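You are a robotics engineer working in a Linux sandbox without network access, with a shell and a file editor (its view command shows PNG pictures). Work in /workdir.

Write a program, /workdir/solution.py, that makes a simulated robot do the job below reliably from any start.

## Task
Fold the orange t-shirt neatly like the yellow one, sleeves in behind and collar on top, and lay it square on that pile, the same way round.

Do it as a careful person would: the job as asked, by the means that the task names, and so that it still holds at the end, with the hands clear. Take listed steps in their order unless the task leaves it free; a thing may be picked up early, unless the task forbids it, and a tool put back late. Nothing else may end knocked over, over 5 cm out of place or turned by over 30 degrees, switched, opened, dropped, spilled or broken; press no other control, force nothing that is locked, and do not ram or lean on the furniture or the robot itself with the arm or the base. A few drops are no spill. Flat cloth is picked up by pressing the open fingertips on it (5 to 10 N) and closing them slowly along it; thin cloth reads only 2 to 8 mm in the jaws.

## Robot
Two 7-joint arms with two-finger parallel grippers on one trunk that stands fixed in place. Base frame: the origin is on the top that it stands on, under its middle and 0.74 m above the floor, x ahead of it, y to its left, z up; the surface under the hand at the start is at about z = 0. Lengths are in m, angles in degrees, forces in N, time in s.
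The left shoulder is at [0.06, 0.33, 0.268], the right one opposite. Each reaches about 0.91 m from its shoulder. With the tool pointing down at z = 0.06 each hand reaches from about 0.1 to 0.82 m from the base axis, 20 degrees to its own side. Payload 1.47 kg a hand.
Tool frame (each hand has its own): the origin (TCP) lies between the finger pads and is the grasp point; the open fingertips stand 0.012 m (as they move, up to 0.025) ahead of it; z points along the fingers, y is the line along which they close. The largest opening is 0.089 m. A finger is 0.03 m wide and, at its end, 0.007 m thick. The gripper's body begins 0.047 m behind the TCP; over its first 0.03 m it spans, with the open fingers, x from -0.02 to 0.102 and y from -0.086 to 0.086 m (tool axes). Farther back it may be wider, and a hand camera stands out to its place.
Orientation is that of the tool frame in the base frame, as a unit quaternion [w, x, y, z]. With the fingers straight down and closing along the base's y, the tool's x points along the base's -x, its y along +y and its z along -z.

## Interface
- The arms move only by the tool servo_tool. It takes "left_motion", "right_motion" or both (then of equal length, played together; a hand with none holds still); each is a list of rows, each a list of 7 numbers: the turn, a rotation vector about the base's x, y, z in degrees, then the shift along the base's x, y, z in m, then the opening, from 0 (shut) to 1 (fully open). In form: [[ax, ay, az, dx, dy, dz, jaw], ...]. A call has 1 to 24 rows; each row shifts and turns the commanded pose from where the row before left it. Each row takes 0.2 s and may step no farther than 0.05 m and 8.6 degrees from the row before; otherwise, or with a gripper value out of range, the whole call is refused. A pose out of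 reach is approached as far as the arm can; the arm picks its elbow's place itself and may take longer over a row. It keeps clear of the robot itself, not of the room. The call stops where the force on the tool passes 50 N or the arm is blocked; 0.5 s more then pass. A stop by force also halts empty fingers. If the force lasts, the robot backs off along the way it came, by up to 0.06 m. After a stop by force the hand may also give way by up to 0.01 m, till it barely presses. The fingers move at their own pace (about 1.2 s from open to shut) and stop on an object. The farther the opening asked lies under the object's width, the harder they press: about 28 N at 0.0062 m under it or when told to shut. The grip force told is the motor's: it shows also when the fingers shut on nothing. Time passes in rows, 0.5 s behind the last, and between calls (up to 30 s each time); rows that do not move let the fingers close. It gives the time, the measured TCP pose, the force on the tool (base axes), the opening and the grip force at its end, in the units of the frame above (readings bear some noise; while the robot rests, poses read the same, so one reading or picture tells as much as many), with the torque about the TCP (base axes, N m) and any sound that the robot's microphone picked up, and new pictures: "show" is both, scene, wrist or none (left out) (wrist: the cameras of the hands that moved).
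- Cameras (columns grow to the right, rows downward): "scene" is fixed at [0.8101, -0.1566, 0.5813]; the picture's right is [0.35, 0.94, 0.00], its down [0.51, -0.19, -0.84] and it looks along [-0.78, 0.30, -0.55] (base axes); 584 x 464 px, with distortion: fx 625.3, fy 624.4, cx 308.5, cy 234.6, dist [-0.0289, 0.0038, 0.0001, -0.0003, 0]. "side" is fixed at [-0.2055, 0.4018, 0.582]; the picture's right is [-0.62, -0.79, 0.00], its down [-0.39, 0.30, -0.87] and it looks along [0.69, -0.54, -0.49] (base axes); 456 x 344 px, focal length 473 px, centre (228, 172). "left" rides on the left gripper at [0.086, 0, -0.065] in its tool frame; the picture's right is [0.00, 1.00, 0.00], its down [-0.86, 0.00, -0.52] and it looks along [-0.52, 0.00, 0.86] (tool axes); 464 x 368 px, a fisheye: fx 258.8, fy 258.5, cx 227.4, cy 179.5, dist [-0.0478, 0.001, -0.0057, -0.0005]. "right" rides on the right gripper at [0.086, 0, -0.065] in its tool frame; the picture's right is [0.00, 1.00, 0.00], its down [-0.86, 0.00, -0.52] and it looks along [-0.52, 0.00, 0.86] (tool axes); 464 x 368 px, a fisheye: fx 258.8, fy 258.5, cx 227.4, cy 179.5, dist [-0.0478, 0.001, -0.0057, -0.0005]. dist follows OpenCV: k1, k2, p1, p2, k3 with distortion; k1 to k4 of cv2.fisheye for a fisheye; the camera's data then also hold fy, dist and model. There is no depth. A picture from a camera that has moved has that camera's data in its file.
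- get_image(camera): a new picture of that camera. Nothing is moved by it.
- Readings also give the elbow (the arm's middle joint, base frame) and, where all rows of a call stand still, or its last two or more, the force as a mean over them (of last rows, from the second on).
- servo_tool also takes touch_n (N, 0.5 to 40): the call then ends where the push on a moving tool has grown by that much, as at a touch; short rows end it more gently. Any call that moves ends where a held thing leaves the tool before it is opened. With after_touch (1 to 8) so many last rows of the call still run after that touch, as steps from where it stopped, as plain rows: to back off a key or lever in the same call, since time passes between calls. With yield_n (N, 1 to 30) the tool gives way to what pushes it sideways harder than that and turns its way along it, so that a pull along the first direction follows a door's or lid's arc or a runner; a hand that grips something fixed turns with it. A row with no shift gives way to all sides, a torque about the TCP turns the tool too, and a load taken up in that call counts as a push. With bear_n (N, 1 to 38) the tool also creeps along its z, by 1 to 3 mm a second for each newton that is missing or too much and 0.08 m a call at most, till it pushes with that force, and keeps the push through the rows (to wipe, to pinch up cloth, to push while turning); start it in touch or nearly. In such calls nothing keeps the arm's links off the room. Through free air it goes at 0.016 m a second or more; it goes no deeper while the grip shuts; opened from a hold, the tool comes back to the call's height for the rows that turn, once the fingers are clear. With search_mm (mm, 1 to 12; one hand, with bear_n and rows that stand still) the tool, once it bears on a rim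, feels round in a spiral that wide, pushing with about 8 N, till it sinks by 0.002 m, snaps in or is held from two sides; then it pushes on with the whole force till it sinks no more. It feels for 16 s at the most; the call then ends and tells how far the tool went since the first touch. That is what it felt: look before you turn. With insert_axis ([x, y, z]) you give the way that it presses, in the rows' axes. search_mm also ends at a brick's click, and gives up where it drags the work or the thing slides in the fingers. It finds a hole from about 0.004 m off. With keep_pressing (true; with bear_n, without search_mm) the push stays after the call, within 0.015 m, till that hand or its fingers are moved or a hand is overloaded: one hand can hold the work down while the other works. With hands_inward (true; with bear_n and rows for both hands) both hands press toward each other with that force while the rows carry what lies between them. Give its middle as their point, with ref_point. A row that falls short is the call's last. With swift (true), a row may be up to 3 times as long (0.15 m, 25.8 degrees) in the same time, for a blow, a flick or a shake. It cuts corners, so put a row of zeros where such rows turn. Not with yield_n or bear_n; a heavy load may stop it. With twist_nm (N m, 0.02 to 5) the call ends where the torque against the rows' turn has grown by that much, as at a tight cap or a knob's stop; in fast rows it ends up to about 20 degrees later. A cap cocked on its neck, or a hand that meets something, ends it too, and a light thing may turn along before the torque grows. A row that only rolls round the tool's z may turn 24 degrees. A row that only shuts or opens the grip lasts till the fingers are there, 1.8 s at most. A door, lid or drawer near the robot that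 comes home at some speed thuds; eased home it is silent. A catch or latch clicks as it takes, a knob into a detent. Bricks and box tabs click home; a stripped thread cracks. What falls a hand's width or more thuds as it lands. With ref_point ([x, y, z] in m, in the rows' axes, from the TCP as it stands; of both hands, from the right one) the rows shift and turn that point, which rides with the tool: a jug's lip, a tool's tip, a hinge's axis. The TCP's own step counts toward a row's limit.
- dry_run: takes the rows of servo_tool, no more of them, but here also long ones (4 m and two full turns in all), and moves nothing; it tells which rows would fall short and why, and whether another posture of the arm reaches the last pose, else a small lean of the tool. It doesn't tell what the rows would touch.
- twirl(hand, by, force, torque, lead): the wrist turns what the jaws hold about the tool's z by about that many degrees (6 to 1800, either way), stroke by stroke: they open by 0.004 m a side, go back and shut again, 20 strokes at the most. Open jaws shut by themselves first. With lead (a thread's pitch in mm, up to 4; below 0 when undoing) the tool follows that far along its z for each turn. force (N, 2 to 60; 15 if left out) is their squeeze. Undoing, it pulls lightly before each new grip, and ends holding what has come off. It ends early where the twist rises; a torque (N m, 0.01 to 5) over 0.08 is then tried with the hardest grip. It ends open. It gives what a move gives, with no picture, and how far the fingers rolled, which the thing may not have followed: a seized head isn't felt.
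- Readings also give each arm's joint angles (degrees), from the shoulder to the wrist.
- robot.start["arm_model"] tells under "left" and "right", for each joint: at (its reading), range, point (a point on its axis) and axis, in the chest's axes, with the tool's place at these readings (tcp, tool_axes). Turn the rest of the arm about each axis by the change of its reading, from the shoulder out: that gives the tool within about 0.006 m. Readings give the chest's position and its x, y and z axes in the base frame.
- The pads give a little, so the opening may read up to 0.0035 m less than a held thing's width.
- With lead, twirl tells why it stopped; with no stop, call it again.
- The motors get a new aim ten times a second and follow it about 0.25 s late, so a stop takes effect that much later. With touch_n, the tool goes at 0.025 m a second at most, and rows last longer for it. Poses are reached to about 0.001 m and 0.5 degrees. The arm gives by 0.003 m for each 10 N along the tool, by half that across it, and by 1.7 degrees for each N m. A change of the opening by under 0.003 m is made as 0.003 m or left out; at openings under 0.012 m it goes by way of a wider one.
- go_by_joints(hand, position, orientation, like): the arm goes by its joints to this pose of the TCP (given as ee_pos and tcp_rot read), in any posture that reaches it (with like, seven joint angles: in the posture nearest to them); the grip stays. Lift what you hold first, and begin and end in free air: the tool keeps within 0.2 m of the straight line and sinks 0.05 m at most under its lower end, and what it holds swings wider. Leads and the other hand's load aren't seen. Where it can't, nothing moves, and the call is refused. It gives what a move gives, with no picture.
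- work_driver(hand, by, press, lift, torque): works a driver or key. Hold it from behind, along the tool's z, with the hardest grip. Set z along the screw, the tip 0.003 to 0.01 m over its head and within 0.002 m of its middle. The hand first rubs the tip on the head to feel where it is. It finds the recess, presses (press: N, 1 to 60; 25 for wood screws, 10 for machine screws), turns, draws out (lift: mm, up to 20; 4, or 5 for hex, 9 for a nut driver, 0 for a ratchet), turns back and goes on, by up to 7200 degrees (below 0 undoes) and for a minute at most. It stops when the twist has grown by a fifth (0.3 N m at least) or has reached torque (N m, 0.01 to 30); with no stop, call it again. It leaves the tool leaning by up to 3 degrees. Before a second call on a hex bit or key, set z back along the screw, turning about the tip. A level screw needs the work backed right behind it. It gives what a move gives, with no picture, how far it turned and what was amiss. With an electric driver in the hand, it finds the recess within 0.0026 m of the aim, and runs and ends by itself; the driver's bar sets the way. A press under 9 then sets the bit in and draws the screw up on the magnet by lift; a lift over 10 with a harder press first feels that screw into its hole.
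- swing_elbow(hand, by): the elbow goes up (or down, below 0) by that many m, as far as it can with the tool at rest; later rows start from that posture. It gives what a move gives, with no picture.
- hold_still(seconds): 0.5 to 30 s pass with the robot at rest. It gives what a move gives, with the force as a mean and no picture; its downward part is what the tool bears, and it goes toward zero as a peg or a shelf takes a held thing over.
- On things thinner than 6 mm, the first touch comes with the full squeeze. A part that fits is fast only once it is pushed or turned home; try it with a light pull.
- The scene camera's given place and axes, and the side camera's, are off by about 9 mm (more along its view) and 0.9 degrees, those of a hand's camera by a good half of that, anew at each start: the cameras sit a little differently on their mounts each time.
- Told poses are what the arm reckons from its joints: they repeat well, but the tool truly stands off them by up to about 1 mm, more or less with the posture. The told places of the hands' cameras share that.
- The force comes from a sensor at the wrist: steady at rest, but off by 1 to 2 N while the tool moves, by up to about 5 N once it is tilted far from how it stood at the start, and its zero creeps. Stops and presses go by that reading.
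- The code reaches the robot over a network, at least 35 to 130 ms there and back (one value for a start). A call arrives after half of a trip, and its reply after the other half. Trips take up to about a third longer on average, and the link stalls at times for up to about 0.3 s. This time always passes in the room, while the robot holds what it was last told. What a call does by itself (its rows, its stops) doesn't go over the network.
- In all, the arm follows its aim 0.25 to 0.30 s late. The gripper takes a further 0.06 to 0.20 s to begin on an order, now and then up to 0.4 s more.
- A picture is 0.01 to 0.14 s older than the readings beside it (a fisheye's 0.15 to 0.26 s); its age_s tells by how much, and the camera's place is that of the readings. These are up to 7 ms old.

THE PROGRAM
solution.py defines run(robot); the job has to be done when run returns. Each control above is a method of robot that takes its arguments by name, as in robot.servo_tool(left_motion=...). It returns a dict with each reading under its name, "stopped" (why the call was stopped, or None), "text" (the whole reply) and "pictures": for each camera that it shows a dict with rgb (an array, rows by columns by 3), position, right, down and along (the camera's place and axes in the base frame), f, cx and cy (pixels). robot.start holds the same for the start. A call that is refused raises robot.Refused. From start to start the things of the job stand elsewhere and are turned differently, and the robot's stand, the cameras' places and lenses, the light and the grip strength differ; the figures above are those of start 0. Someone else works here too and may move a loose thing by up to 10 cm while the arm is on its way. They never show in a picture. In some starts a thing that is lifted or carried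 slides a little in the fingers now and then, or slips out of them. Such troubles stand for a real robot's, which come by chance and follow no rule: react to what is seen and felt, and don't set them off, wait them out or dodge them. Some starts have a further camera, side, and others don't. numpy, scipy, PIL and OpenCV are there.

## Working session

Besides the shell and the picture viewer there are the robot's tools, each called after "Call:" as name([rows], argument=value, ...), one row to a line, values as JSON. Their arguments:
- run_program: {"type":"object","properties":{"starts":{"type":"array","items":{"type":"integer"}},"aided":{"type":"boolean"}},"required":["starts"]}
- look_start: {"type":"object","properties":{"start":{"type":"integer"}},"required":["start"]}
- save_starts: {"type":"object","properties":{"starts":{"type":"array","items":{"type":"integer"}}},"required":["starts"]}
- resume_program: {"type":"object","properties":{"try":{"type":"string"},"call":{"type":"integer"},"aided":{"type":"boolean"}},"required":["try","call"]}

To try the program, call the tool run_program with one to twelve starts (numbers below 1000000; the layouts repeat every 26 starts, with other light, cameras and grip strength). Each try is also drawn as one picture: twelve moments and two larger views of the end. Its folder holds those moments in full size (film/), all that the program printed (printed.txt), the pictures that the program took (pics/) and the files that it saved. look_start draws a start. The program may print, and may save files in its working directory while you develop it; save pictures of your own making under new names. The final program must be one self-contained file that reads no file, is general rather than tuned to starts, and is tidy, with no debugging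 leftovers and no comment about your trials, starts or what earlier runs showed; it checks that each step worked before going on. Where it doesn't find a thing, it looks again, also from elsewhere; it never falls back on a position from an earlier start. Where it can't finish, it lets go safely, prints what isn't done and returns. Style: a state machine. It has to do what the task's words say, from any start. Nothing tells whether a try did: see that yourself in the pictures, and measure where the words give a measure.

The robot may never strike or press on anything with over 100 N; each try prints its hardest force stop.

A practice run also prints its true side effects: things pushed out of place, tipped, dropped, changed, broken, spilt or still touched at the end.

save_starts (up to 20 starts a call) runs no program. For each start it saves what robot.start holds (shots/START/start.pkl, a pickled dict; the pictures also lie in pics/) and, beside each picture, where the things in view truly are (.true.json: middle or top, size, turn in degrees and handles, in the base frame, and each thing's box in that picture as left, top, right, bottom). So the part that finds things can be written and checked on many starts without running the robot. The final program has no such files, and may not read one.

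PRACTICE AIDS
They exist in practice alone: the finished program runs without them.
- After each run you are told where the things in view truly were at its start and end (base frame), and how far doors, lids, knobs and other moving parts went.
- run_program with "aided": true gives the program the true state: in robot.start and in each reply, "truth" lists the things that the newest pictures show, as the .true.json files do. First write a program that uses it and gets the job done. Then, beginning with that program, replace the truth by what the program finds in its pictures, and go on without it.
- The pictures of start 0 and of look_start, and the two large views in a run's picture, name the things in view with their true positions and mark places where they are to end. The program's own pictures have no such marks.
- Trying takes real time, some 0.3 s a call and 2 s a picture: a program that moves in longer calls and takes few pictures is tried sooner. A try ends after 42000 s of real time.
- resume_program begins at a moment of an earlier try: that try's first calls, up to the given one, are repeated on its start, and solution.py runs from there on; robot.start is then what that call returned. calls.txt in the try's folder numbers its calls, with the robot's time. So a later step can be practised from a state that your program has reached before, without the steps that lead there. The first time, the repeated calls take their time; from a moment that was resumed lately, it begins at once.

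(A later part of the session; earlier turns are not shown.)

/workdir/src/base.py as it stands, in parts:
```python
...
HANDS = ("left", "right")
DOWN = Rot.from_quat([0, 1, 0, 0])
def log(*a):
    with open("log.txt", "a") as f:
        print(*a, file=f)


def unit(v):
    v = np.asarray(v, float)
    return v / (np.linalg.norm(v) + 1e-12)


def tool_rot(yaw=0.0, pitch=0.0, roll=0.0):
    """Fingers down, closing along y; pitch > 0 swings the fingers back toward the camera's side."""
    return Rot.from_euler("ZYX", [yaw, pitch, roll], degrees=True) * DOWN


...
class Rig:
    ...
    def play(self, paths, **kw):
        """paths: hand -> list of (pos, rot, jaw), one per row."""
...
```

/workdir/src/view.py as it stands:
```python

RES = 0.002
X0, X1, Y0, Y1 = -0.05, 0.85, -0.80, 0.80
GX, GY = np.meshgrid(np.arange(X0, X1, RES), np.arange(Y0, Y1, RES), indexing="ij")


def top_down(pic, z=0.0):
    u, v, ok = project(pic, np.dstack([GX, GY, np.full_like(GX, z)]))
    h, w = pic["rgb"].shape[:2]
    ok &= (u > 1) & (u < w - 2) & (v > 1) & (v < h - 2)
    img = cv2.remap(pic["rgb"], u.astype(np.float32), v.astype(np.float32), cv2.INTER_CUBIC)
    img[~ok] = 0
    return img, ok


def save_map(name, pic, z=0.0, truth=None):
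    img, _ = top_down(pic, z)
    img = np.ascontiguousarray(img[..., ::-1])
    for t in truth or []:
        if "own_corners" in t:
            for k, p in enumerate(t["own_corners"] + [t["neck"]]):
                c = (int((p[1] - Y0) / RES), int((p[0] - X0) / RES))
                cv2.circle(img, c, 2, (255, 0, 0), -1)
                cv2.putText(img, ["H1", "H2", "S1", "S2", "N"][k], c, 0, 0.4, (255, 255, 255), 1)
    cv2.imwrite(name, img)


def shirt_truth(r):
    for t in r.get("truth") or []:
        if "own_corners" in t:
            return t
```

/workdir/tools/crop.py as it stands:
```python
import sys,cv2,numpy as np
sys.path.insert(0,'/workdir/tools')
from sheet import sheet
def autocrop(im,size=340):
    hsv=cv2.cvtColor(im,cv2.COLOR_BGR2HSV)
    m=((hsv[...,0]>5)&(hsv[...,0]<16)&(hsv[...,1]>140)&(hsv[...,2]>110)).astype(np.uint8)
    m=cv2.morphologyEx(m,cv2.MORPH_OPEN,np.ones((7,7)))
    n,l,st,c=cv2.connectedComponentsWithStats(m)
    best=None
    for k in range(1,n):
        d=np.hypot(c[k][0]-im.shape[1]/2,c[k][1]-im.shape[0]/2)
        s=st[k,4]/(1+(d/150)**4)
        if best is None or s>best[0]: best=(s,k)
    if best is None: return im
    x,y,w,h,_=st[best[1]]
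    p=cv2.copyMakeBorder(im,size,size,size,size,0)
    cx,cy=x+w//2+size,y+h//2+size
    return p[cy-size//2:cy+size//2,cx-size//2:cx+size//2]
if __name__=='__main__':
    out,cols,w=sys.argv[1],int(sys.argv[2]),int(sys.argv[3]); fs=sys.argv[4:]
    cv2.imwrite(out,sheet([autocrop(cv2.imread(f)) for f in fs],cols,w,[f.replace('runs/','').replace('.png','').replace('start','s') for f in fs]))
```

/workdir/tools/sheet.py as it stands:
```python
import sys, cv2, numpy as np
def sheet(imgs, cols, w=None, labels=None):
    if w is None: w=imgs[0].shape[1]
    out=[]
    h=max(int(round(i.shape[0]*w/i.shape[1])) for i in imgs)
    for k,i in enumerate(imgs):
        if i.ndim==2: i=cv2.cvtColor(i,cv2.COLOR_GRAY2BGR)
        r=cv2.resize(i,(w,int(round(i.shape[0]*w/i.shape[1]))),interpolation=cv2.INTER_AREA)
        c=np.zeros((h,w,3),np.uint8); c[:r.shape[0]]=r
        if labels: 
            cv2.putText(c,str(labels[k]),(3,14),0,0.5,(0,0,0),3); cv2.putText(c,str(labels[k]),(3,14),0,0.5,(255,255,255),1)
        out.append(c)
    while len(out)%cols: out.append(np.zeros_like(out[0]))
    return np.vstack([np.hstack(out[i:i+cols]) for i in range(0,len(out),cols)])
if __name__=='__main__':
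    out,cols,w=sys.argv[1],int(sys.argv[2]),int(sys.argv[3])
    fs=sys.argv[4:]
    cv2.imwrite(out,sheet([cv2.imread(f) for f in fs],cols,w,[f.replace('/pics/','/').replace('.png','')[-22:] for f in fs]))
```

View /workdir/view/a.png

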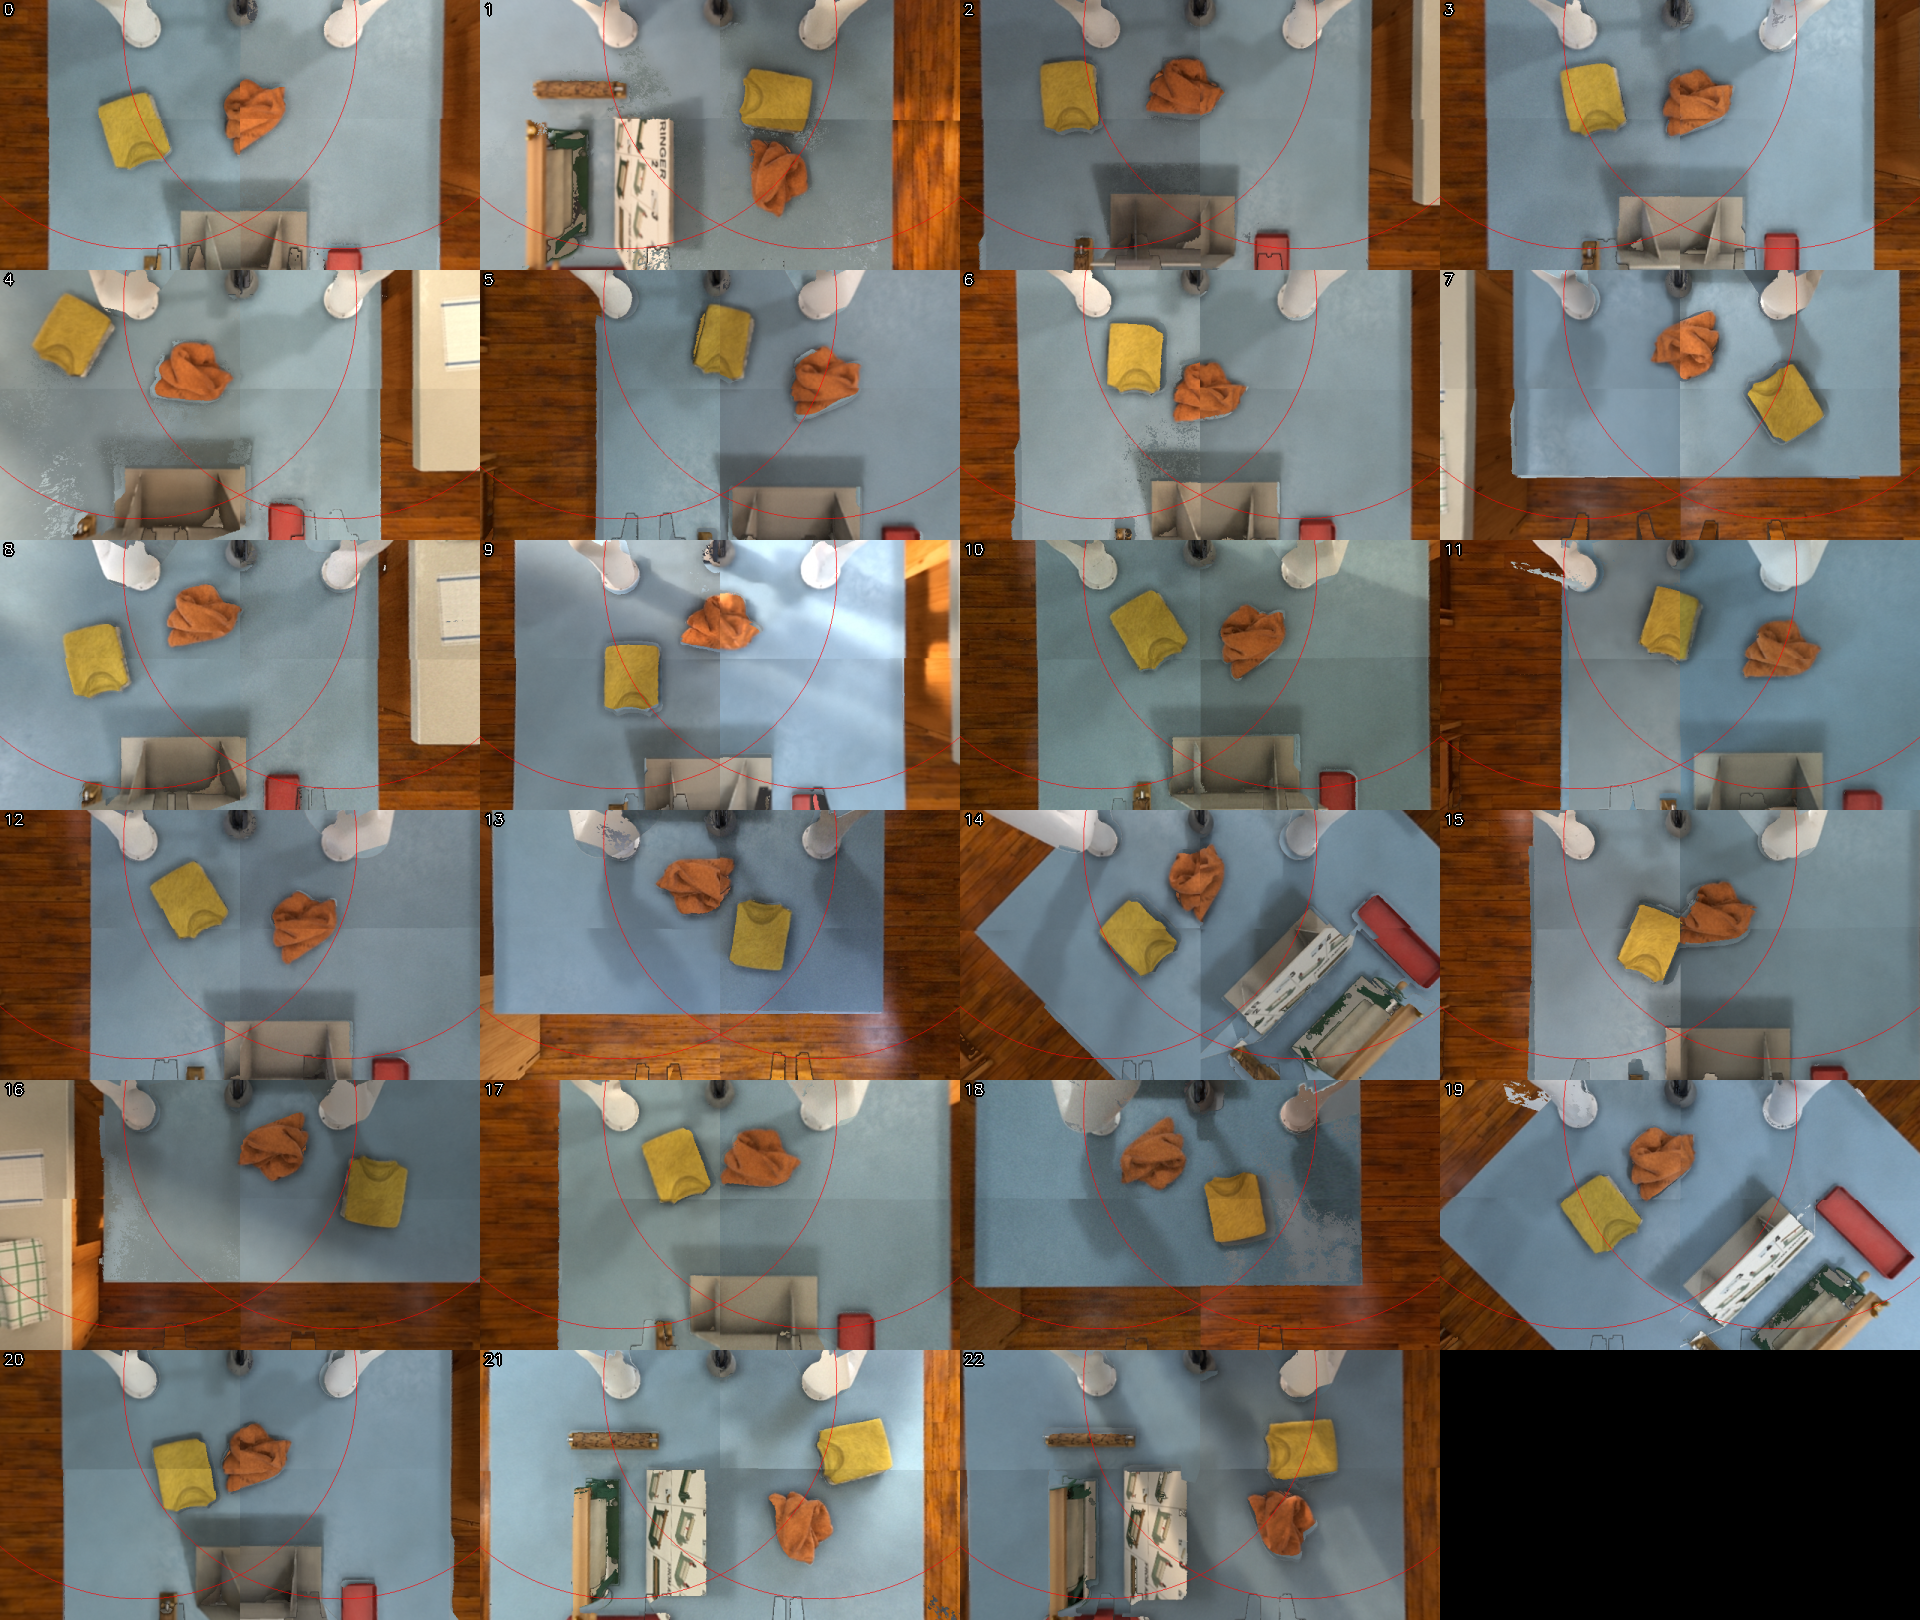

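```bash
cd /workdir; cat > src/exp.py <<'E'

import os
PILES = {0:(.396,-.349),1:(.289,.188),2:(.285,-.428),3:(.29,-.279),4:(.183,-.533),5:(.203,.021),6:(.257,-.198),7:(.384,.343),8:(.354,-.469),9:(.396,-.289),10:(.26,-.164),11:(.234,-.035),12:(.261,-.163),13:(.371,.132),14:(.378,-.201),15:(.387,-.095),16:(.327,.442),17:(.245,-.146),18:(.367,.118),19:(.405,-.253),20:(.374,-.183),21:(.29,.432),22:(.284,.33),23:(.293,-.345),24:(.376,-.259),25:(.279,-.258)}
SH = {"left": np.array([0.06, 0.33]), "right": np.array([0.06, -0.33])}


def layout(robot):
    c = [t["centre"][:2] for t in robot.start["truth"] if "yellow" in t["name"]][0]
    return min(PILES, key=lambda k: np.hypot(*(np.array(PILES[k]) - c)))


def tell(r):
    t = shirt_truth(r)
    if t: log("   TRUE", t["own_corners"], t["neck"], t["lies_open"], t["top_z"])
    return t


def ang(v):
    return np.degrees(np.arctan2(v[1], v[0]))


def rel(h, p, yaw):
    return (yaw - ang(np.asarray(p)[:2] - SH[h])) % 360


def glide(g, goals, step=0.048, **kw):
    """goals: hand -> (pos, yaw, pitch, jaw); the yaw goes the way round that the wrist allows."""
    n, plan = 1, {}
    for h, (p, yaw, pitch, jaw) in goals.items():
        p = np.array(p, float)
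        y0, p0, _ = (g.rot[h] * DOWN.inv()).as_euler("ZYX", degrees=True)
        a0, a1 = ang(g.pos[h][:2] - SH[h]), ang(p[:2] - SH[h])
        off = -12 if h == "left" else 12
        y0 = a0 + off + (y0 - a0 - off) % 360
        y1 = a1 + off + (yaw - a1 - off) % 360
        n = max(n, int(np.ceil(np.linalg.norm(p - g.pos[h]) / step)), int(np.ceil((abs(y1 - y0) + abs(pitch - p0)) / (24 if kw.get("swift") else 8.2))))
        plan[h] = (p, y0, y1, p0, pitch, jaw)
    return g.play({h: [(g.pos[h] + (p - g.pos[h]) * k / n, tool_rot(y0 + (y1 - y0) * k / n, p0 + (p1 - p0) * k / n), j) for k in range(1, n + 1)] for h, (p, y0, y1, p0, p1, j) in plan.items()}, **kw)


def look(g, name):
    glide(g, {h: ([0.36, s * 0.2, 0.36], ang(np.array([0.36, s * 0.2]) - SH[h]) + rel(h, g.pos[h], (g.rot[h] * DOWN.inv()).as_euler("ZYX", degrees=True)[0]), 0, 1) for h, s in zip(HANDS, (1.3, -1.3))}, swift=True, step=0.1)
    r = glide(g, {"left": ([0.24, 0.14, 0.45], 180, 22, 1), "right": ([0.24, -0.14, 0.45], 180, 22, 1)}, show="wrist", swift=True, step=0.1)
    t = tell(r)
    save_map(name + "l.png", r["pictures"]["left"], 0.005, r.get("truth"))
    save_map(name + "r.png", r["pictures"]["right"], 0.005, r.get("truth"))
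    return t


def pinch(g, spots, w=0.4):
    glide(g, {h: ([*(p + 0.06 * unit(p - spots["left" if h == "right" else "right"][0])), 0.2], y, 0, w) for h, (p, y) in spots.items()}, swift=True, step=0.1)
    glide(g, {h: ([*p, 0.08], y, 0, w) for h, (p, y) in spots.items()})
    glide(g, {h: ([*p, 0.029], y, 0, w) for h, (p, y) in spots.items()})
    g.play({h: [(g.pos[h], g.rot[h], j) for j in (w, w * .5, 0)] for h in spots}, bear_n=7, show="wrist")


def spread(g, P, Q, along, yc, sign, length, name, guess=0.0, w=0.4, zend=0.04):
    """sign(P is left) gives the way of travel along x."""
    swap = (P[1] + 0.3 * (0.0)) < Q[1]
    L, R = (Q, P) if swap else (P, Q)
    sgn = sign * (-1 if swap else 1)
    u = ang(L - R)
    best = None
    for fl in (0, 180):
        for fr in (0, 180):
            yl, yr = 180 + fl + 90 * along, fr + 90 * along
            rs = [rel("left", L, u + yl) + 10, rel("right", R, u + yr) - 10]
            e = [rs[0] + (90 - u) - (ang(np.array([0.35, yc + 0.13]) - SH["left"]) - ang(L - SH["left"])), rs[1] + (90 - u) - (ang(np.array([0.35, yc - 0.13]) - SH["right"]) - ang(R - SH["right"]))]
            m = min(min(x, 360 - x) for x in rs + e)
            sc = min(m, 50) - (0 if along else (fl > 0) * 12 + (fr > 0) * 12 + 100 * (fl > 0 and fr > 0))
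            if best is None or sc > best[0]: best = (sc, yl, yr)
    _, yl, yr = best
    log("spread", name, L, R, u, best, sgn)
    pinch(g, {"left": (L, u + yl), "right": (R, u + yr)}, w)
    d = np.linalg.norm(L - R) / 2
    x0 = 0.56 if sgn < 0 else 0.17
    x1 = x0 + sgn * 0.43
    z = length + 0.06
    m = (L + R) / 2
    def both(x, z, d, j=0, **kw):
        return glide(g, {"left": ([x, yc + d, z], 90 + yl, 0, j), "right": ([x, yc - d, z], 90 + yr, 0, j)}, **kw)
    glide(g, {"left": ([*L, 0.2], u + yl, 0, 0), "right": ([*R, 0.2], u + yr, 0, 0)})
    d = max(d, guess / 2)
    xm = min(max(x0, 0.22), 0.5)
    both(xm, z, d)
    r = both(xm, z, d + 0.08, touch_n=4, step=0.005, show="scene")
    tell(r)
    d = (g.pos["left"][1] - g.pos["right"][1]) / 2 - 0.003
    both(x0, length + 0.02, d)
    tell(both(x1, zend, d, show="scene"))
    both(x1 + sgn * 0.005, zend, d, 0.35)
    both(x1 + sgn * 0.03, 0.09, d, 0.35)
    return look(g, name)


def run(robot):
    g = Rig(robot)
    k = layout(robot)
    log(os.getcwd(), k)
    t = shirt_truth(robot.start)
    c = np.array(t["centre"][:2]); n = np.array(t["neck"][:2]) - c
    a = np.arctan2(n[1], n[0]); R = np.array([[np.cos(a), -np.sin(a)], [np.sin(a), np.cos(a)]])
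    A = c + R @ [0.105, 0.0]; B = c + R @ [-0.078, -0.083]
    yc = {16: -0.03, 7: -0.08, 4: 0.0, 8: 0.0, 2: 0.02}.get(k, 0.08)
    sign, second, along = {0: (-1, "side", 0), 2: (-1, "hem", 0), 3: (1, "side", 0), 4: (1, "hem", 0), 8: (-1, "side", 1), 23: (1, "side", 1), 9: (1, "hem", 1), 16: (-1, "side", 0), 7: (1, "side", 0)}[k]
    t = spread(g, A, B, 0, yc, sign, 0.40, "m1")
    K = lambda i: np.array(t["own_corners"][i][:2])
    if second == "side":
        t = spread(g, K(0), K(3), along, yc, 1 if abs(K(0)[1] - K(3)[1]) < 0 else -1, 0.42, "m2", 0.2)
    else:
        t = spread(g, K(0), K(1), along, yc, 1, 0.42, "m2", 0.22)
    t = spread(g, K(0), K(1), along, yc, 1, 0.42, "m3", 0.22)
E
cat src/base.py src/view.py src/exp.py > solution.py
```

```text
(no output)
```

Call:
run_program(starts=[0,2,3,4,8,23,9,16,7], aided=true)

```text
start 0: the program ran to its end; ended at 103 s after 40 calls; force stops 0; side effects: none; picture: runs/007_start0/film.png
truly, at the start (base frame, m): orange t-shirt middle [0.342, 0.033, 0.026], its own corners (two of the hem, then the upper outer ends) [[0.361, 0.034, 0.001], [0.306, 0.072, 0.001], [0.271, 0.095, 0.005], [0.433, -0.006, 0.001]], the middle of its top edge [0.293, 0.137, 0.001], 24% lying open; folded yellow t-shirt middle [0.396, -0.349, 0.031], turned -71.0 degrees; folded white t-shirt middle [0.405, -0.339, 0.01], turned -74.0 degrees; wringer leaflet middle [0.751, 0.01, 0.133], turned 90.0 degrees
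truly, at the end (base frame, m): orange t-shirt middle [0.327, 0.027, 0.01], its own corners (two of the hem, then the upper outer ends) [[0.148, -0.068, 0.006], [0.127, 0.153, 0.002], [0.416, 0.163, 0.001], [0.403, -0.104, 0.001]], the middle of its top edge [0.526, 0.054, 0.009], 68% lying open

start 2: the program ran to its end; ended at 96 s after 40 calls; force stops 2, the hardest at 79 N; side effects: wringing leaflet was pushed out of place; picture: runs/007_start2/film.png
truly, at the start (base frame, m): orange t-shirt middle [0.265, -0.059, 0.026], its own corners (two of the hem, then the upper outer ends) [[0.281, -0.071, 0.001], [0.264, -0.006, 0.001], [0.253, 0.035, 0.005], [0.308, -0.148, 0.001]], the middle of its top edge [0.297, 0.051, 0.001], 24% lying open; folded yellow t-shirt middle [0.285, -0.428, 0.031], turned -85.0 degrees; folded white t-shirt middle [0.297, -0.42, 0.01], turned -88.0 degrees; wringer leaflet middle [0.701, -0.09, 0.133], turned 90.0 degrees
truly, at the end (base frame, m): orange t-shirt middle [0.48, 0.085, 0.017], its own corners (two of the hem, then the upper outer ends) [[0.406, 0.003, 0.021], [0.615, -0.089, 0.012], [0.424, 0.048, 0.008], [0.413, 0.172, 0.06]], the middle of its top edge [0.446, 0.156, 0.005], 42% lying open

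start 3: the program ran to its end; ended at 86 s after 40 calls; force stops 2, the hardest at 61 N; side effects: none; picture: runs/007_start3/film.png
truly, at the start (base frame, m): orange t-shirt middle [0.299, 0.054, 0.026], its own corners (two of the hem, then the upper outer ends) [[0.318, 0.05, 0.001], [0.276, 0.102, 0.001], [0.249, 0.135, 0.005], [0.375, -0.009, 0.001]], the middle of its top edge [0.283, 0.168, 0.001], 24% lying open; folded yellow t-shirt middle [0.29, -0.279, 0.031], turned -80.0 degrees; folded white t-shirt middle [0.3, -0.267, 0.01], turned -82.0 degrees; wringer leaflet middle [0.701, 0.01, 0.133], turned 90.0 degrees
truly, at the end (base frame, m): orange t-shirt middle [0.348, 0.114, 0.006], its own corners (two of the hem, then the upper outer ends) [[0.11, -0.023, 0.011], [0.144, 0.239, 0.002], [0.474, 0.26, 0.001], [0.432, -0.081, 0.001]], the middle of its top edge [0.54, 0.117, 0.002], 85% lying open; folded yellow t-shirt middle [0.29, -0.279, 0.031], turned -80.0 degrees

start 4: the program ran to its end; ended at 84 s after 39 calls; force stops 0; side effects: none; picture: runs/007_start4/film.png
truly, at the start (base frame, m): orange t-shirt middle [0.302, -0.162, 0.026], its own corners (two of the hem, then the upper outer ends) [[0.317, -0.174, 0.001], [0.304, -0.108, 0.001], [0.296, -0.067, 0.005], [0.34, -0.253, 0.001]], the middle of its top edge [0.341, -0.053, 0.001], 24% lying open; folded yellow t-shirt middle [0.183, -0.533, 0.031], turned -120.0 degrees; wringer leaflet middle [0.701, -0.19, 0.133], turned 90.0 degrees; folded white t-shirt middle [0.192, -0.53, 0.01], turned -123.0 degrees
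truly, at the end (base frame, m): orange t-shirt middle [0.407, 0.004, 0.005], its own corners (two of the hem, then the upper outer ends) [[0.609, 0.172, 0.018], [0.608, -0.125, 0.018], [0.349, -0.175, 0.001], [0.322, 0.154, 0.001]], the middle of its top edge [0.207, 0.0, 0.002], 85% lying open

start 8: the program ran to its end; ended at 93 s after 40 calls; force stops 0; side effects: none; picture: runs/007_start8/film.png
truly, at the start (base frame, m): orange t-shirt middle [0.215, -0.137, 0.026], its own corners (two of the hem, then the upper outer ends) [[0.232, -0.144, 0.001], [0.2, -0.086, 0.001], [0.179, -0.049, 0.005], [0.279, -0.213, 0.001]], the middle of its top edge [0.218, -0.022, 0.001], 24% lying open; wringer leaflet middle [0.701, -0.19, 0.133], turned 90.0 degrees; folded yellow t-shirt middle [0.354, -0.469, 0.031], turned -77.0 degrees; folded white t-shirt middle [0.364, -0.457, 0.01], turned -79.0 degrees
truly, at the end (base frame, m): orange t-shirt middle [0.381, 0.014, 0.006], its own corners (two of the hem, then the upper outer ends) [[0.61, 0.137, 0.019], [0.599, -0.141, 0.011], [0.29, -0.15, 0.001], [0.325, 0.2, 0.001]], the middle of its top edge [0.187, 0.019, 0.002], 87% lying open

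start 23: the program ran to its end; ended at 92 s after 39 calls; force stops 0; side effects: none; picture: runs/007_start23/film.png
truly, at the start (base frame, m): orange t-shirt middle [0.348, 0.063, 0.026], its own corners (two of the hem, then the upper outer ends) [[0.367, 0.06, 0.001], [0.322, 0.109, 0.001], [0.293, 0.14, 0.005], [0.428, 0.005, 0.001]], the middle of its top edge [0.324, 0.175, 0.001], 24% lying open; folded yellow t-shirt middle [0.293, -0.345, 0.031], turned -120.0 degrees; folded white t-shirt middle [0.302, -0.342, 0.01], turned -122.0 degrees
truly, at the end (base frame, m): orange t-shirt middle [0.392, 0.091, 0.007], its own corners (two of the hem, then the upper outer ends) [[0.608, 0.206, 0.02], [0.605, -0.029, 0.002], [0.303, -0.014, 0.001], [0.323, 0.232, 0.001]], the middle of its top edge [0.195, 0.08, 0.002], 80% lying open

start 9: the program ran to its end; ended at 85 s after 39 calls; force stops 0; side effects: none; picture: runs/007_start9/film.png
truly, at the start (base frame, m): orange t-shirt middle [0.235, -0.003, 0.026], its own corners (two of the hem, then the upper outer ends) [[0.249, -0.016, 0.001], [0.241, 0.051, 0.001], [0.235, 0.092, 0.005], [0.266, -0.096, 0.001]], the middle of its top edge [0.281, 0.103, 0.001], 24% lying open; folded yellow t-shirt middle [0.396, -0.289, 0.031], turned -90.0 degrees; folded white t-shirt middle [0.406, -0.286, 0.01], turned -93.0 degrees; wringer leaflet middle [0.751, -0.04, 0.133], turned 90.0 degrees
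truly, at the end (base frame, m): orange t-shirt middle [0.368, 0.125, 0.006], its own corners (two of the hem, then the upper outer ends) [[0.165, 0.063, 0.002], [0.161, 0.218, 0.002], [0.452, 0.207, 0.001], [0.431, -0.065, 0.001]], the middle of its top edge [0.565, 0.125, 0.002], 78% lying open

start 16: the program ran to its end; ended at 90 s after 39 calls; force stops 5, the hardest at 85 N; side effects: none; picture: runs/007_start16/film.png
truly, at the start (base frame, m): orange t-shirt middle [0.176, 0.129, 0.026], its own corners (two of the hem, then the upper outer ends) [[0.157, 0.133, 0.001], [0.199, 0.081, 0.001], [0.225, 0.048, 0.005], [0.1, 0.193, 0.001]], the middle of its top edge [0.192, 0.015, 0.001], 24% lying open; folded yellow t-shirt middle [0.327, 0.442, 0.031], turned 81.0 degrees; folded white t-shirt middle [0.317, 0.445, 0.01], turned 78.0 degrees
truly, at the end (base frame, m): orange t-shirt middle [0.485, -0.019, 0.01], its own corners (two of the hem, then the upper outer ends) [[0.383, 0.12, 0.012], [0.3, 0.024, 0.002], [0.445, -0.157, 0.001], [0.454, 0.077, 0.038]], the middle of its top edge [0.573, -0.129, 0.018], 60% lying open

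start 7: the program ran to its end; ended at 95 s after 39 calls; force stops 0; side effects: none; picture: runs/007_start7/film.png
truly, at the start (base frame, m): orange t-shirt middle [0.204, 0.036, 0.026], its own corners (two of the hem, then the upper outer ends) [[0.185, 0.04, 0.001], [0.226, -0.012, 0.001], [0.253, -0.045, 0.005], [0.129, 0.1, 0.001]], the middle of its top edge [0.219, -0.078, 0.001], 24% lying open; folded yellow t-shirt middle [0.384, 0.343, 0.031], turned 123.0 degrees; folded white t-shirt middle [0.379, 0.338, 0.01], turned 120.0 degrees
truly, at the end (base frame, m): orange t-shirt middle [0.331, -0.154, 0.01], its own corners (two of the hem, then the upper outer ends) [[0.178, -0.284, 0.047], [0.166, -0.122, 0.016], [0.421, 0.043, 0.001], [0.384, -0.263, 0.001]], the middle of its top edge [0.491, -0.152, 0.002], 68% lying open
```

```bash
cd /workdir; head -1 runs/007_start0/log.txt; for i in 0 2 3 4 8 23 9 16 7; do echo $i $(grep real runs/007_start$i/log.txt | awk '{s+=$3} END {print s}'); done; python3 tools/crop.py view/a.png 6 320 $(for i in 0 2 3 4 8 23 9 16 7; do ls runs/007_start$i/m?l.png; done)
```

```text
/workdir/runs/007_start0 0
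0 803.5
2 627
3 566.7
4 634.1
8 663.2
23 693.5
9 598.1
16 421.5
7 743.3
```

```bash
cd /workdir; python3 tools/crop.py view/a.png 6 320 $(for i in 0 2 3 4 8 23 9 16 7; do ls runs/007_start$i/m?l.png; done); grep -h -E "stopped" runs/007_start{2,3,16}/log.txt | cut -c1-330
```

```text
t=17.7 real 27.8 stopped in row 10 (left hand): the held thing left the tool; the commanded pose is now the measured one ('left', [0.4993, 0.1631, 0.4604], [0.0, 0.0, 0.4], 0.0) ('right', [0.5009, -0.123, 0.4612], [0.1, -0.2, -0.6], 0.0052)
t=58.9 real 15.5 stopped in row 5 (right hand): the force on the tool changed by as much as was asked; the commanded pose now lies on the row's line, as far along as the tool got ('left', [0.2195, 0.1412, 0.481], [0.0, -3.7, -0.3], 0.002) ('right', [0.2199, -0.1026, 0.4801], [0.0, 4.3, -0.2], 0.0036)
t=73.1 real 1.6 stopped in row 3 (right hand): the force on the tool passed its limit at 60 N (the readings are from after the stop); the commanded pose is now the measured one ('left', [0.3618, 0.0236, 0.1669], [-1.4, 0.5, -2.6], 0.0356) ('right', [0.6744, -0.1079, 0.2149], [-1.7, 0.7, 2.2], 0.0356)
t=74.3 real 0.9 stopped in row 3 (right hand): the force on the tool passed its limit at 79 N (the readings are from after the stop); the commanded pose is now the measured one ('left', [0.3745, 0.0161, 0.132], [-0.9, 0.0, -0.7], 0.0356) ('right', [0.6775, -0.108, 0.2125], [-1.9, 0.3, 2.6], 0.0356)
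t=13.4 real 48.6 stopped in row 7 (left hand): the force on the tool changed by as much as was asked; the commanded pose now lies on the row's line, as far along as the tool got ('left', [0.2193, 0.2031, 0.4604], [-0.2, -3.2, -0.2], 0.0035) ('right', [0.2195, -0.0425, 0.4591], [0.2, 3.1, -0.2], 0.0039)
t=27.0 real 6.5 stopped in row 3 (left hand): the force on the tool passed its limit at 61 N (the readings are from after the stop); the commanded pose is now the measured one ('left', [0.6575, -0.0357, 0.2171], [-1.1, -0.9, 1.6], 0.0359) ('right', [0.2884, -0.0685, 0.1665], [-0.7, -1.0, -2.7], 0.0359)
t=28.1 real 4.3 stopped in row 3 (left hand): the force on the tool passed its limit at 61 N (the readings are from after the stop); the commanded pose is now the measured one ('left', [0.6588, -0.0355, 0.2163], [-1.6, 0.9, 4.1], 0.0359) ('right', [0.299, -0.0661, 0.1309], [-1.5, -0.5, -2.3], 0.0359)
t=70.6 real 12.5 stopped in row 6 (left hand): the force on the tool changed by as much as was asked; the commanded pose now lies on the row's line, as far along as the tool got ('left', [0.4998, 0.2104, 0.4801], [-0.1, -2.9, -0.2], 0.0027) ('right', [0.4999, -0.0498, 0.4797], [-0.1, 3.0, -0.5], 0.0027)
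t=2.9 real 2.2 stopped in row 8 (left hand): the arm was blocked (upper arm on something outside); the commanded pose is now the measured one ('left', [0.1812, 0.3577, 0.2627], [-0.7, -0.2, -0.2], 0.0357) ('right', [0.3316, -0.0008, 0.2299], [-0.1, -0.1, 0.1], 0.036)
t=4.6 real 1.5 stopped in row 3 (left hand): the arm was blocked (upper arm on something outside); the commanded pose is now the measured one ('left', [0.1775, 0.3493, 0.263], [-0.1, 0.2, 0.0], 0.0357) ('right', [0.3232, 0.0003, 0.222], [0.0, -0.1, 0.2], 0.036)
t=6.4 real 1.6 stopped in row 3 (left hand): the arm was blocked (upper arm on something outside); the commanded pose is now the measured one ('left', [0.1738, 0.3422, 0.2605], [-0.3, 0.1, -0.3], 0.0357) ('right', [0.3168, 0.0014, 0.2113], [0.0, 0.3, -0.1], 0.036)
t=10.4 real 2.1 stopped in row 2 (left hand): the arm was blocked (upper arm on something outside); the commanded pose is now the measured one ('left', [0.171, 0.3364, 0.2625], [-0.4, -0.1, 0.0], 0.0) ('right', [0.3121, 0.0022, 0.2056], [0.1, 0.0, -0.1], 0.0)
t=32.1 real 1.2 stopped in row 4 (left hand): the arm was blocked (upper arm on something outside); the commanded pose is now the measured one ('left', [0.1568, 0.1864, 0.3304], [-0.8, -0.3, -0.3], 0.036) ('right', [0.2226, -0.0312, 0.3345], [0.8, -0.6, 1.9], 0.0354)
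t=35.6 real 3.9 stopped in row 7 (left hand): the force on the tool passed its limit at 67 N (the readings are from after the stop) (hand on the other arm); the commanded pose is now the measured one ('left', [0.1126, 0.1964, 0.114], [-0.2, -0.2, -0.6], 0.036) ('right', [0.1674, 0.0885, 0.1043], [-0.5, -0.3, -0.5], 0.0354)
t=39.5 real 10.9 stopped in row 3 (right hand): the force on the tool passed its limit at 63 N (the readings are from after the stop) (hand on the other arm); the commanded pose is now the measured one ('left', [0.1113, 0.1964, 0.1802], [-0.7, -0.5, -0.6], 0.0) ('right', [0.1524, 0.1032, 0.1392], [-0.4, -1.0, 1.0], 0.0)
t=61.9 real 1.0 stopped in row 3 (right hand): the force on the tool passed its limit at 76 N (the readings are from after the stop) (hand on the other arm); the commanded pose is now the measured one ('left', [0.132, 0.1637, 0.1155], [-1.9, 0.9, -0.2], 0.0354) ('right', [0.2298, 0.041, 0.1179], [-2.3, -1.6, -1.8], 0.0357)
t=63.0 real 9.7 stopped in row 3 (right hand): the force on the tool passed its limit at 85 N (the readings are from after the stop) (hand on the other arm); the commanded pose is now the measured one ('left', [0.1487, 0.1514, 0.0755], [-6.4, -0.3, -2.5], 0.0354) ('right', [0.2362, 0.0408, 0.0649], [-4.6, -2.9, -0.4], 0.0357)
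t=74.9 real 16.9 stopped in row 3 (left hand): the force on the tool passed its limit at 84 N (the readings are from after the stop) (hand on the other arm); the commanded pose is now the measured one ('left', [0.1755, 0.1416, 0.0816], [-6.3, 5.1, 2.2], 0.0027) ('right', [0.246, 0.0373, 0.0675], [4.5, -6.9, -4.3], 0.0037)
t=79.0 real 14.9 stopped in row 5 (right hand): the force on the tool changed by as much as was asked; the commanded pose now lies on the row's line, as far along as the tool got ('left', [0.2009, 0.0981, 0.4677], [0.1, -4.3, -0.4], 0.0024) ('right', [0.2173, -0.15, 0.4836], [-0.8, 3.9, -0.3], 0.0027)
```

View /workdir/view/a.png

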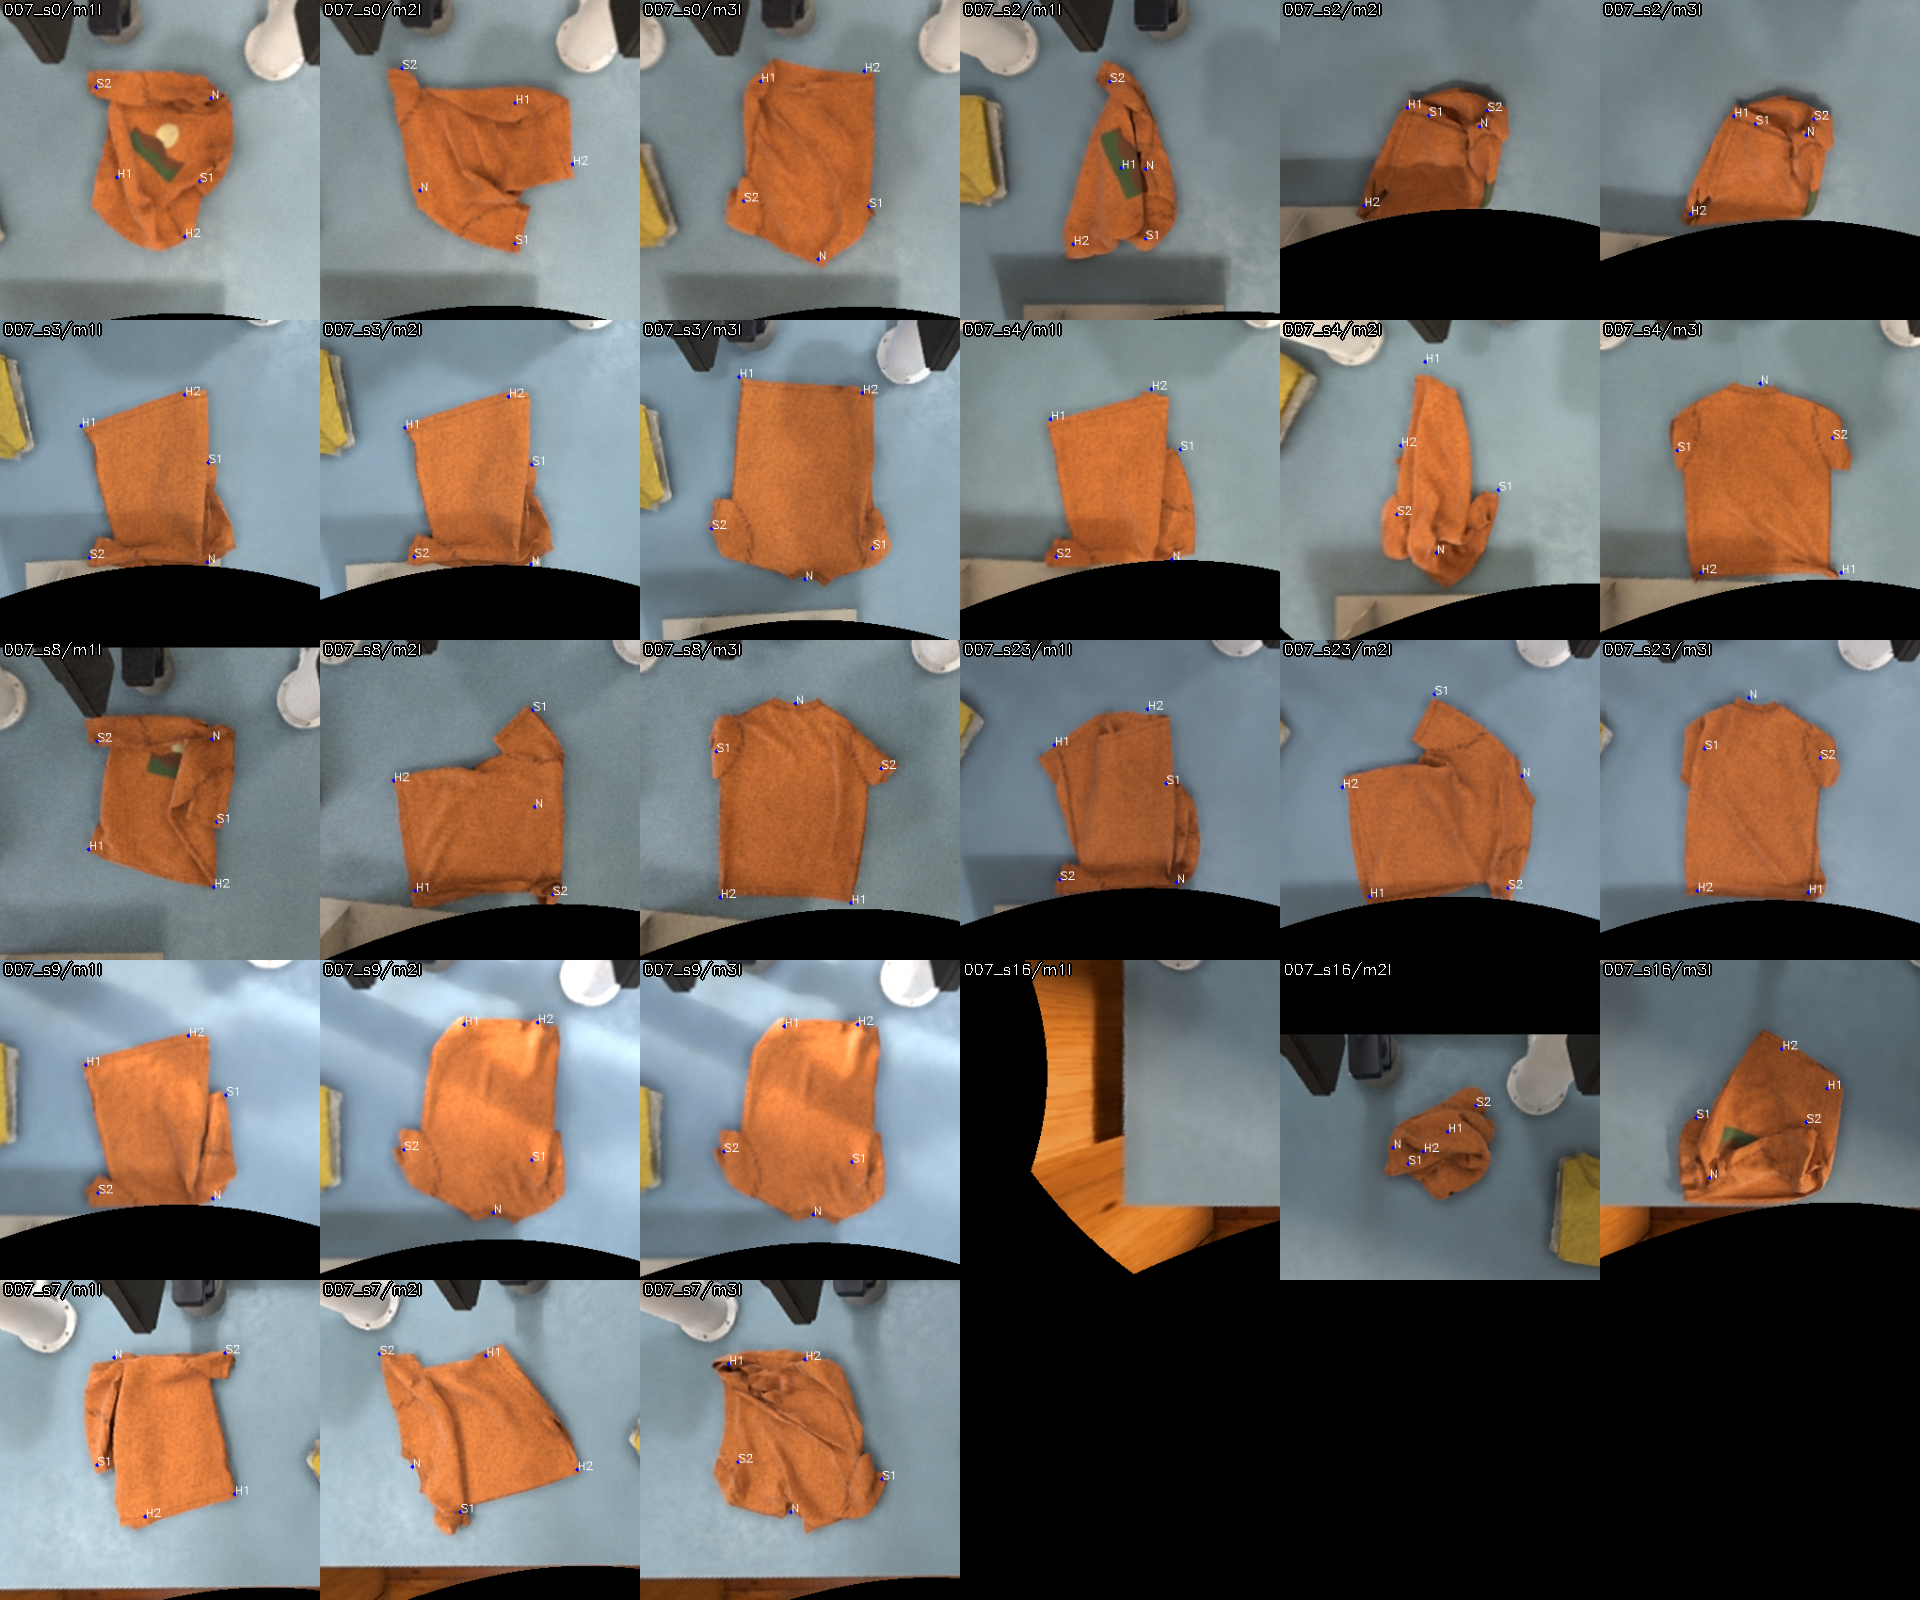

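```bash
cd /workdir; python3 tools/crop.py view/a.png 3 660 runs/007_start8/m3r.png runs/007_start8/m2r.png runs/007_start3/m3r.png runs/007_start4/m3r.png runs/007_start23/m2r.png runs/007_start9/m1r.png; cut -c1-260 runs/007_start8/log.txt | sed -n 2,24p
```

```text
spread m1 [ 0.2177382  -0.03203571] [ 0.29593768 -0.21713795] 112.90242533531614 (np.float64(33.40771131249005), 360, 0) -1
t=2.4 real 1.6 None ('left', [0.1948, 0.0219, 0.2006], [0.0, 0.2, 0.1], 0.0355) ('right', [0.3196, -0.2727, 0.1996], [-0.2, 0.0, 0.2], 0.0358)
t=4.5 real 5.1 None ('left', [0.2169, -0.0311, 0.08], [-0.1, 0.2, -0.1], 0.0355) ('right', [0.2961, -0.217, 0.0805], [-0.1, -0.1, 0.2], 0.0358)
t=5.6 real 9.3 None ('left', [0.2175, -0.0324, 0.0297], [-0.6, 0.4, 5.2], 0.0358) ('right', [0.2959, -0.2168, 0.0298], [-0.2, 0.0, 1.9], 0.0358)
t=8.4 real 53.7 None ('left', [0.2176, -0.034, 0.0294], [-0.4, -0.2, 6.3], 0.0048) ('right', [0.2963, -0.2167, 0.0294], [-0.8, -0.7, 5.7], 0.0035)
t=9.8 real 24.4 None ('left', [0.2169, -0.0295, 0.1973], [0.2, 0.1, -0.3], 0.0045) ('right', [0.2948, -0.2174, 0.1983], [-0.5, 0.2, -0.2], 0.0035)
t=12.3 real 34.9 None ('left', [0.5014, 0.0994, 0.4607], [-0.4, -0.2, -0.4], 0.0038) ('right', [0.5002, -0.1009, 0.4603], [-0.2, 0.1, -0.2], 0.0035)
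t=14.3 real 28.6 stopped in row 7 (right hand): the force on the tool changed by as much as was asked; the commanded pose now lies on the row's line, as far along as the tool got ('left', [0.4996, 0.1214, 0.4607], [-0.2, -2.7, -0.2], 0.0038) ('right', [0.5002,
   TRUE [[0.476, -0.126, 0.164], [0.493, 0.103, 0.087], [0.488, 0.121, 0.222], [0.519, -0.118, 0.429]] [0.501, 0.133, 0.433] 0.14 0.459
t=15.4 real 15.0 None ('left', [0.5602, 0.1193, 0.4214], [-0.5, -1.6, 0.6], 0.0038) ('right', [0.5594, -0.1177, 0.4203], [-0.4, 2.0, 0.4], 0.0035)
t=19.5 real 58.0 None ('left', [0.1315, 0.1175, 0.0391], [0.1, -1.8, 0.5], 0.0038) ('right', [0.1319, -0.1204, 0.039], [0.4, 1.8, 0.1], 0.0035)
   TRUE [[0.378, -0.135, 0.002], [0.46, 0.131, 0.012], [0.322, 0.136, 0.001], [0.147, -0.119, 0.02]] [0.133, 0.129, 0.011] 0.58 0.042
t=20.9 real 14.8 None ('left', [0.1242, 0.1192, 0.0393], [0.1, 0.2, 0.1], 0.0314) ('right', [0.1238, -0.1185, 0.04], [0.0, 0.0, 0.1], 0.0304)
t=26.5 real 31.9 None ('left', [0.1118, 0.1194, 0.0683], [-0.1, 0.2, 0.1], 0.0314) ('right', [0.1119, -0.1186, 0.0666], [-0.2, 0.2, 0.0], 0.0307)
t=31.1 real 3.2 None ('left', [0.1015, 0.1191, 0.0918], [-0.2, 0.3, 0.0], 0.0314) ('right', [0.1019, -0.1184, 0.0884], [-0.1, 0.2, 0.0], 0.0307)
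t=32.8 real 1.1 None ('left', [0.3599, 0.2605, 0.3596], [0.0, 0.1, 0.3], 0.0883) ('right', [0.3599, -0.2594, 0.3599], [-0.3, 0.0, 0.1], 0.089)
t=35.4 real 2.7 None ('left', [0.2395, 0.1388, 0.4503], [0.0, 0.3, -0.1], 0.0883) ('right', [0.24, -0.1402, 0.4494], [0.1, 0.4, 0.0], 0.089)
   TRUE [[0.378, -0.135, 0.002], [0.459, 0.131, 0.012], [0.321, 0.137, 0.001], [0.149, -0.118, 0.019]] [0.144, 0.127, 0.016] 0.61 0.043
spread m2 [ 0.149 -0.118] [ 0.378 -0.135] 175.7543892158971 (np.float64(44.59228868750999), 270, 90) 1
t=37.5 real 1.4 None ('left', [0.0893, -0.1131, 0.1993], [0.1, -0.1, 0.5], 0.0355) ('right', [0.4375, -0.1404, 0.1995], [0.2, 0.2, 0.1], 0.0358)
t=38.8 real 0.9 None ('left', [0.1488, -0.1181, 0.0809], [-0.1, -0.1, 0.5], 0.0355) ('right', [0.3778, -0.134, 0.0806], [-0.3, -0.4, -0.4], 0.0358)
t=39.8 real 4.0 None ('left', [0.1488, -0.1181, 0.0292], [-0.1, -0.3, 2.7], 0.0355) ('right', [0.3787, -0.1352, 0.0293], [-0.1, -0.1, 0.1], 0.0358)
t=46.6 real 96.6 None ('left', [0.1481, -0.1193, 0.0288], [-1.8, 0.3, 6.9], 0.0061) ('right', [0.3792, -0.1348, 0.0266], [-1.0, 0.0, 6.9], 0.0029)
```

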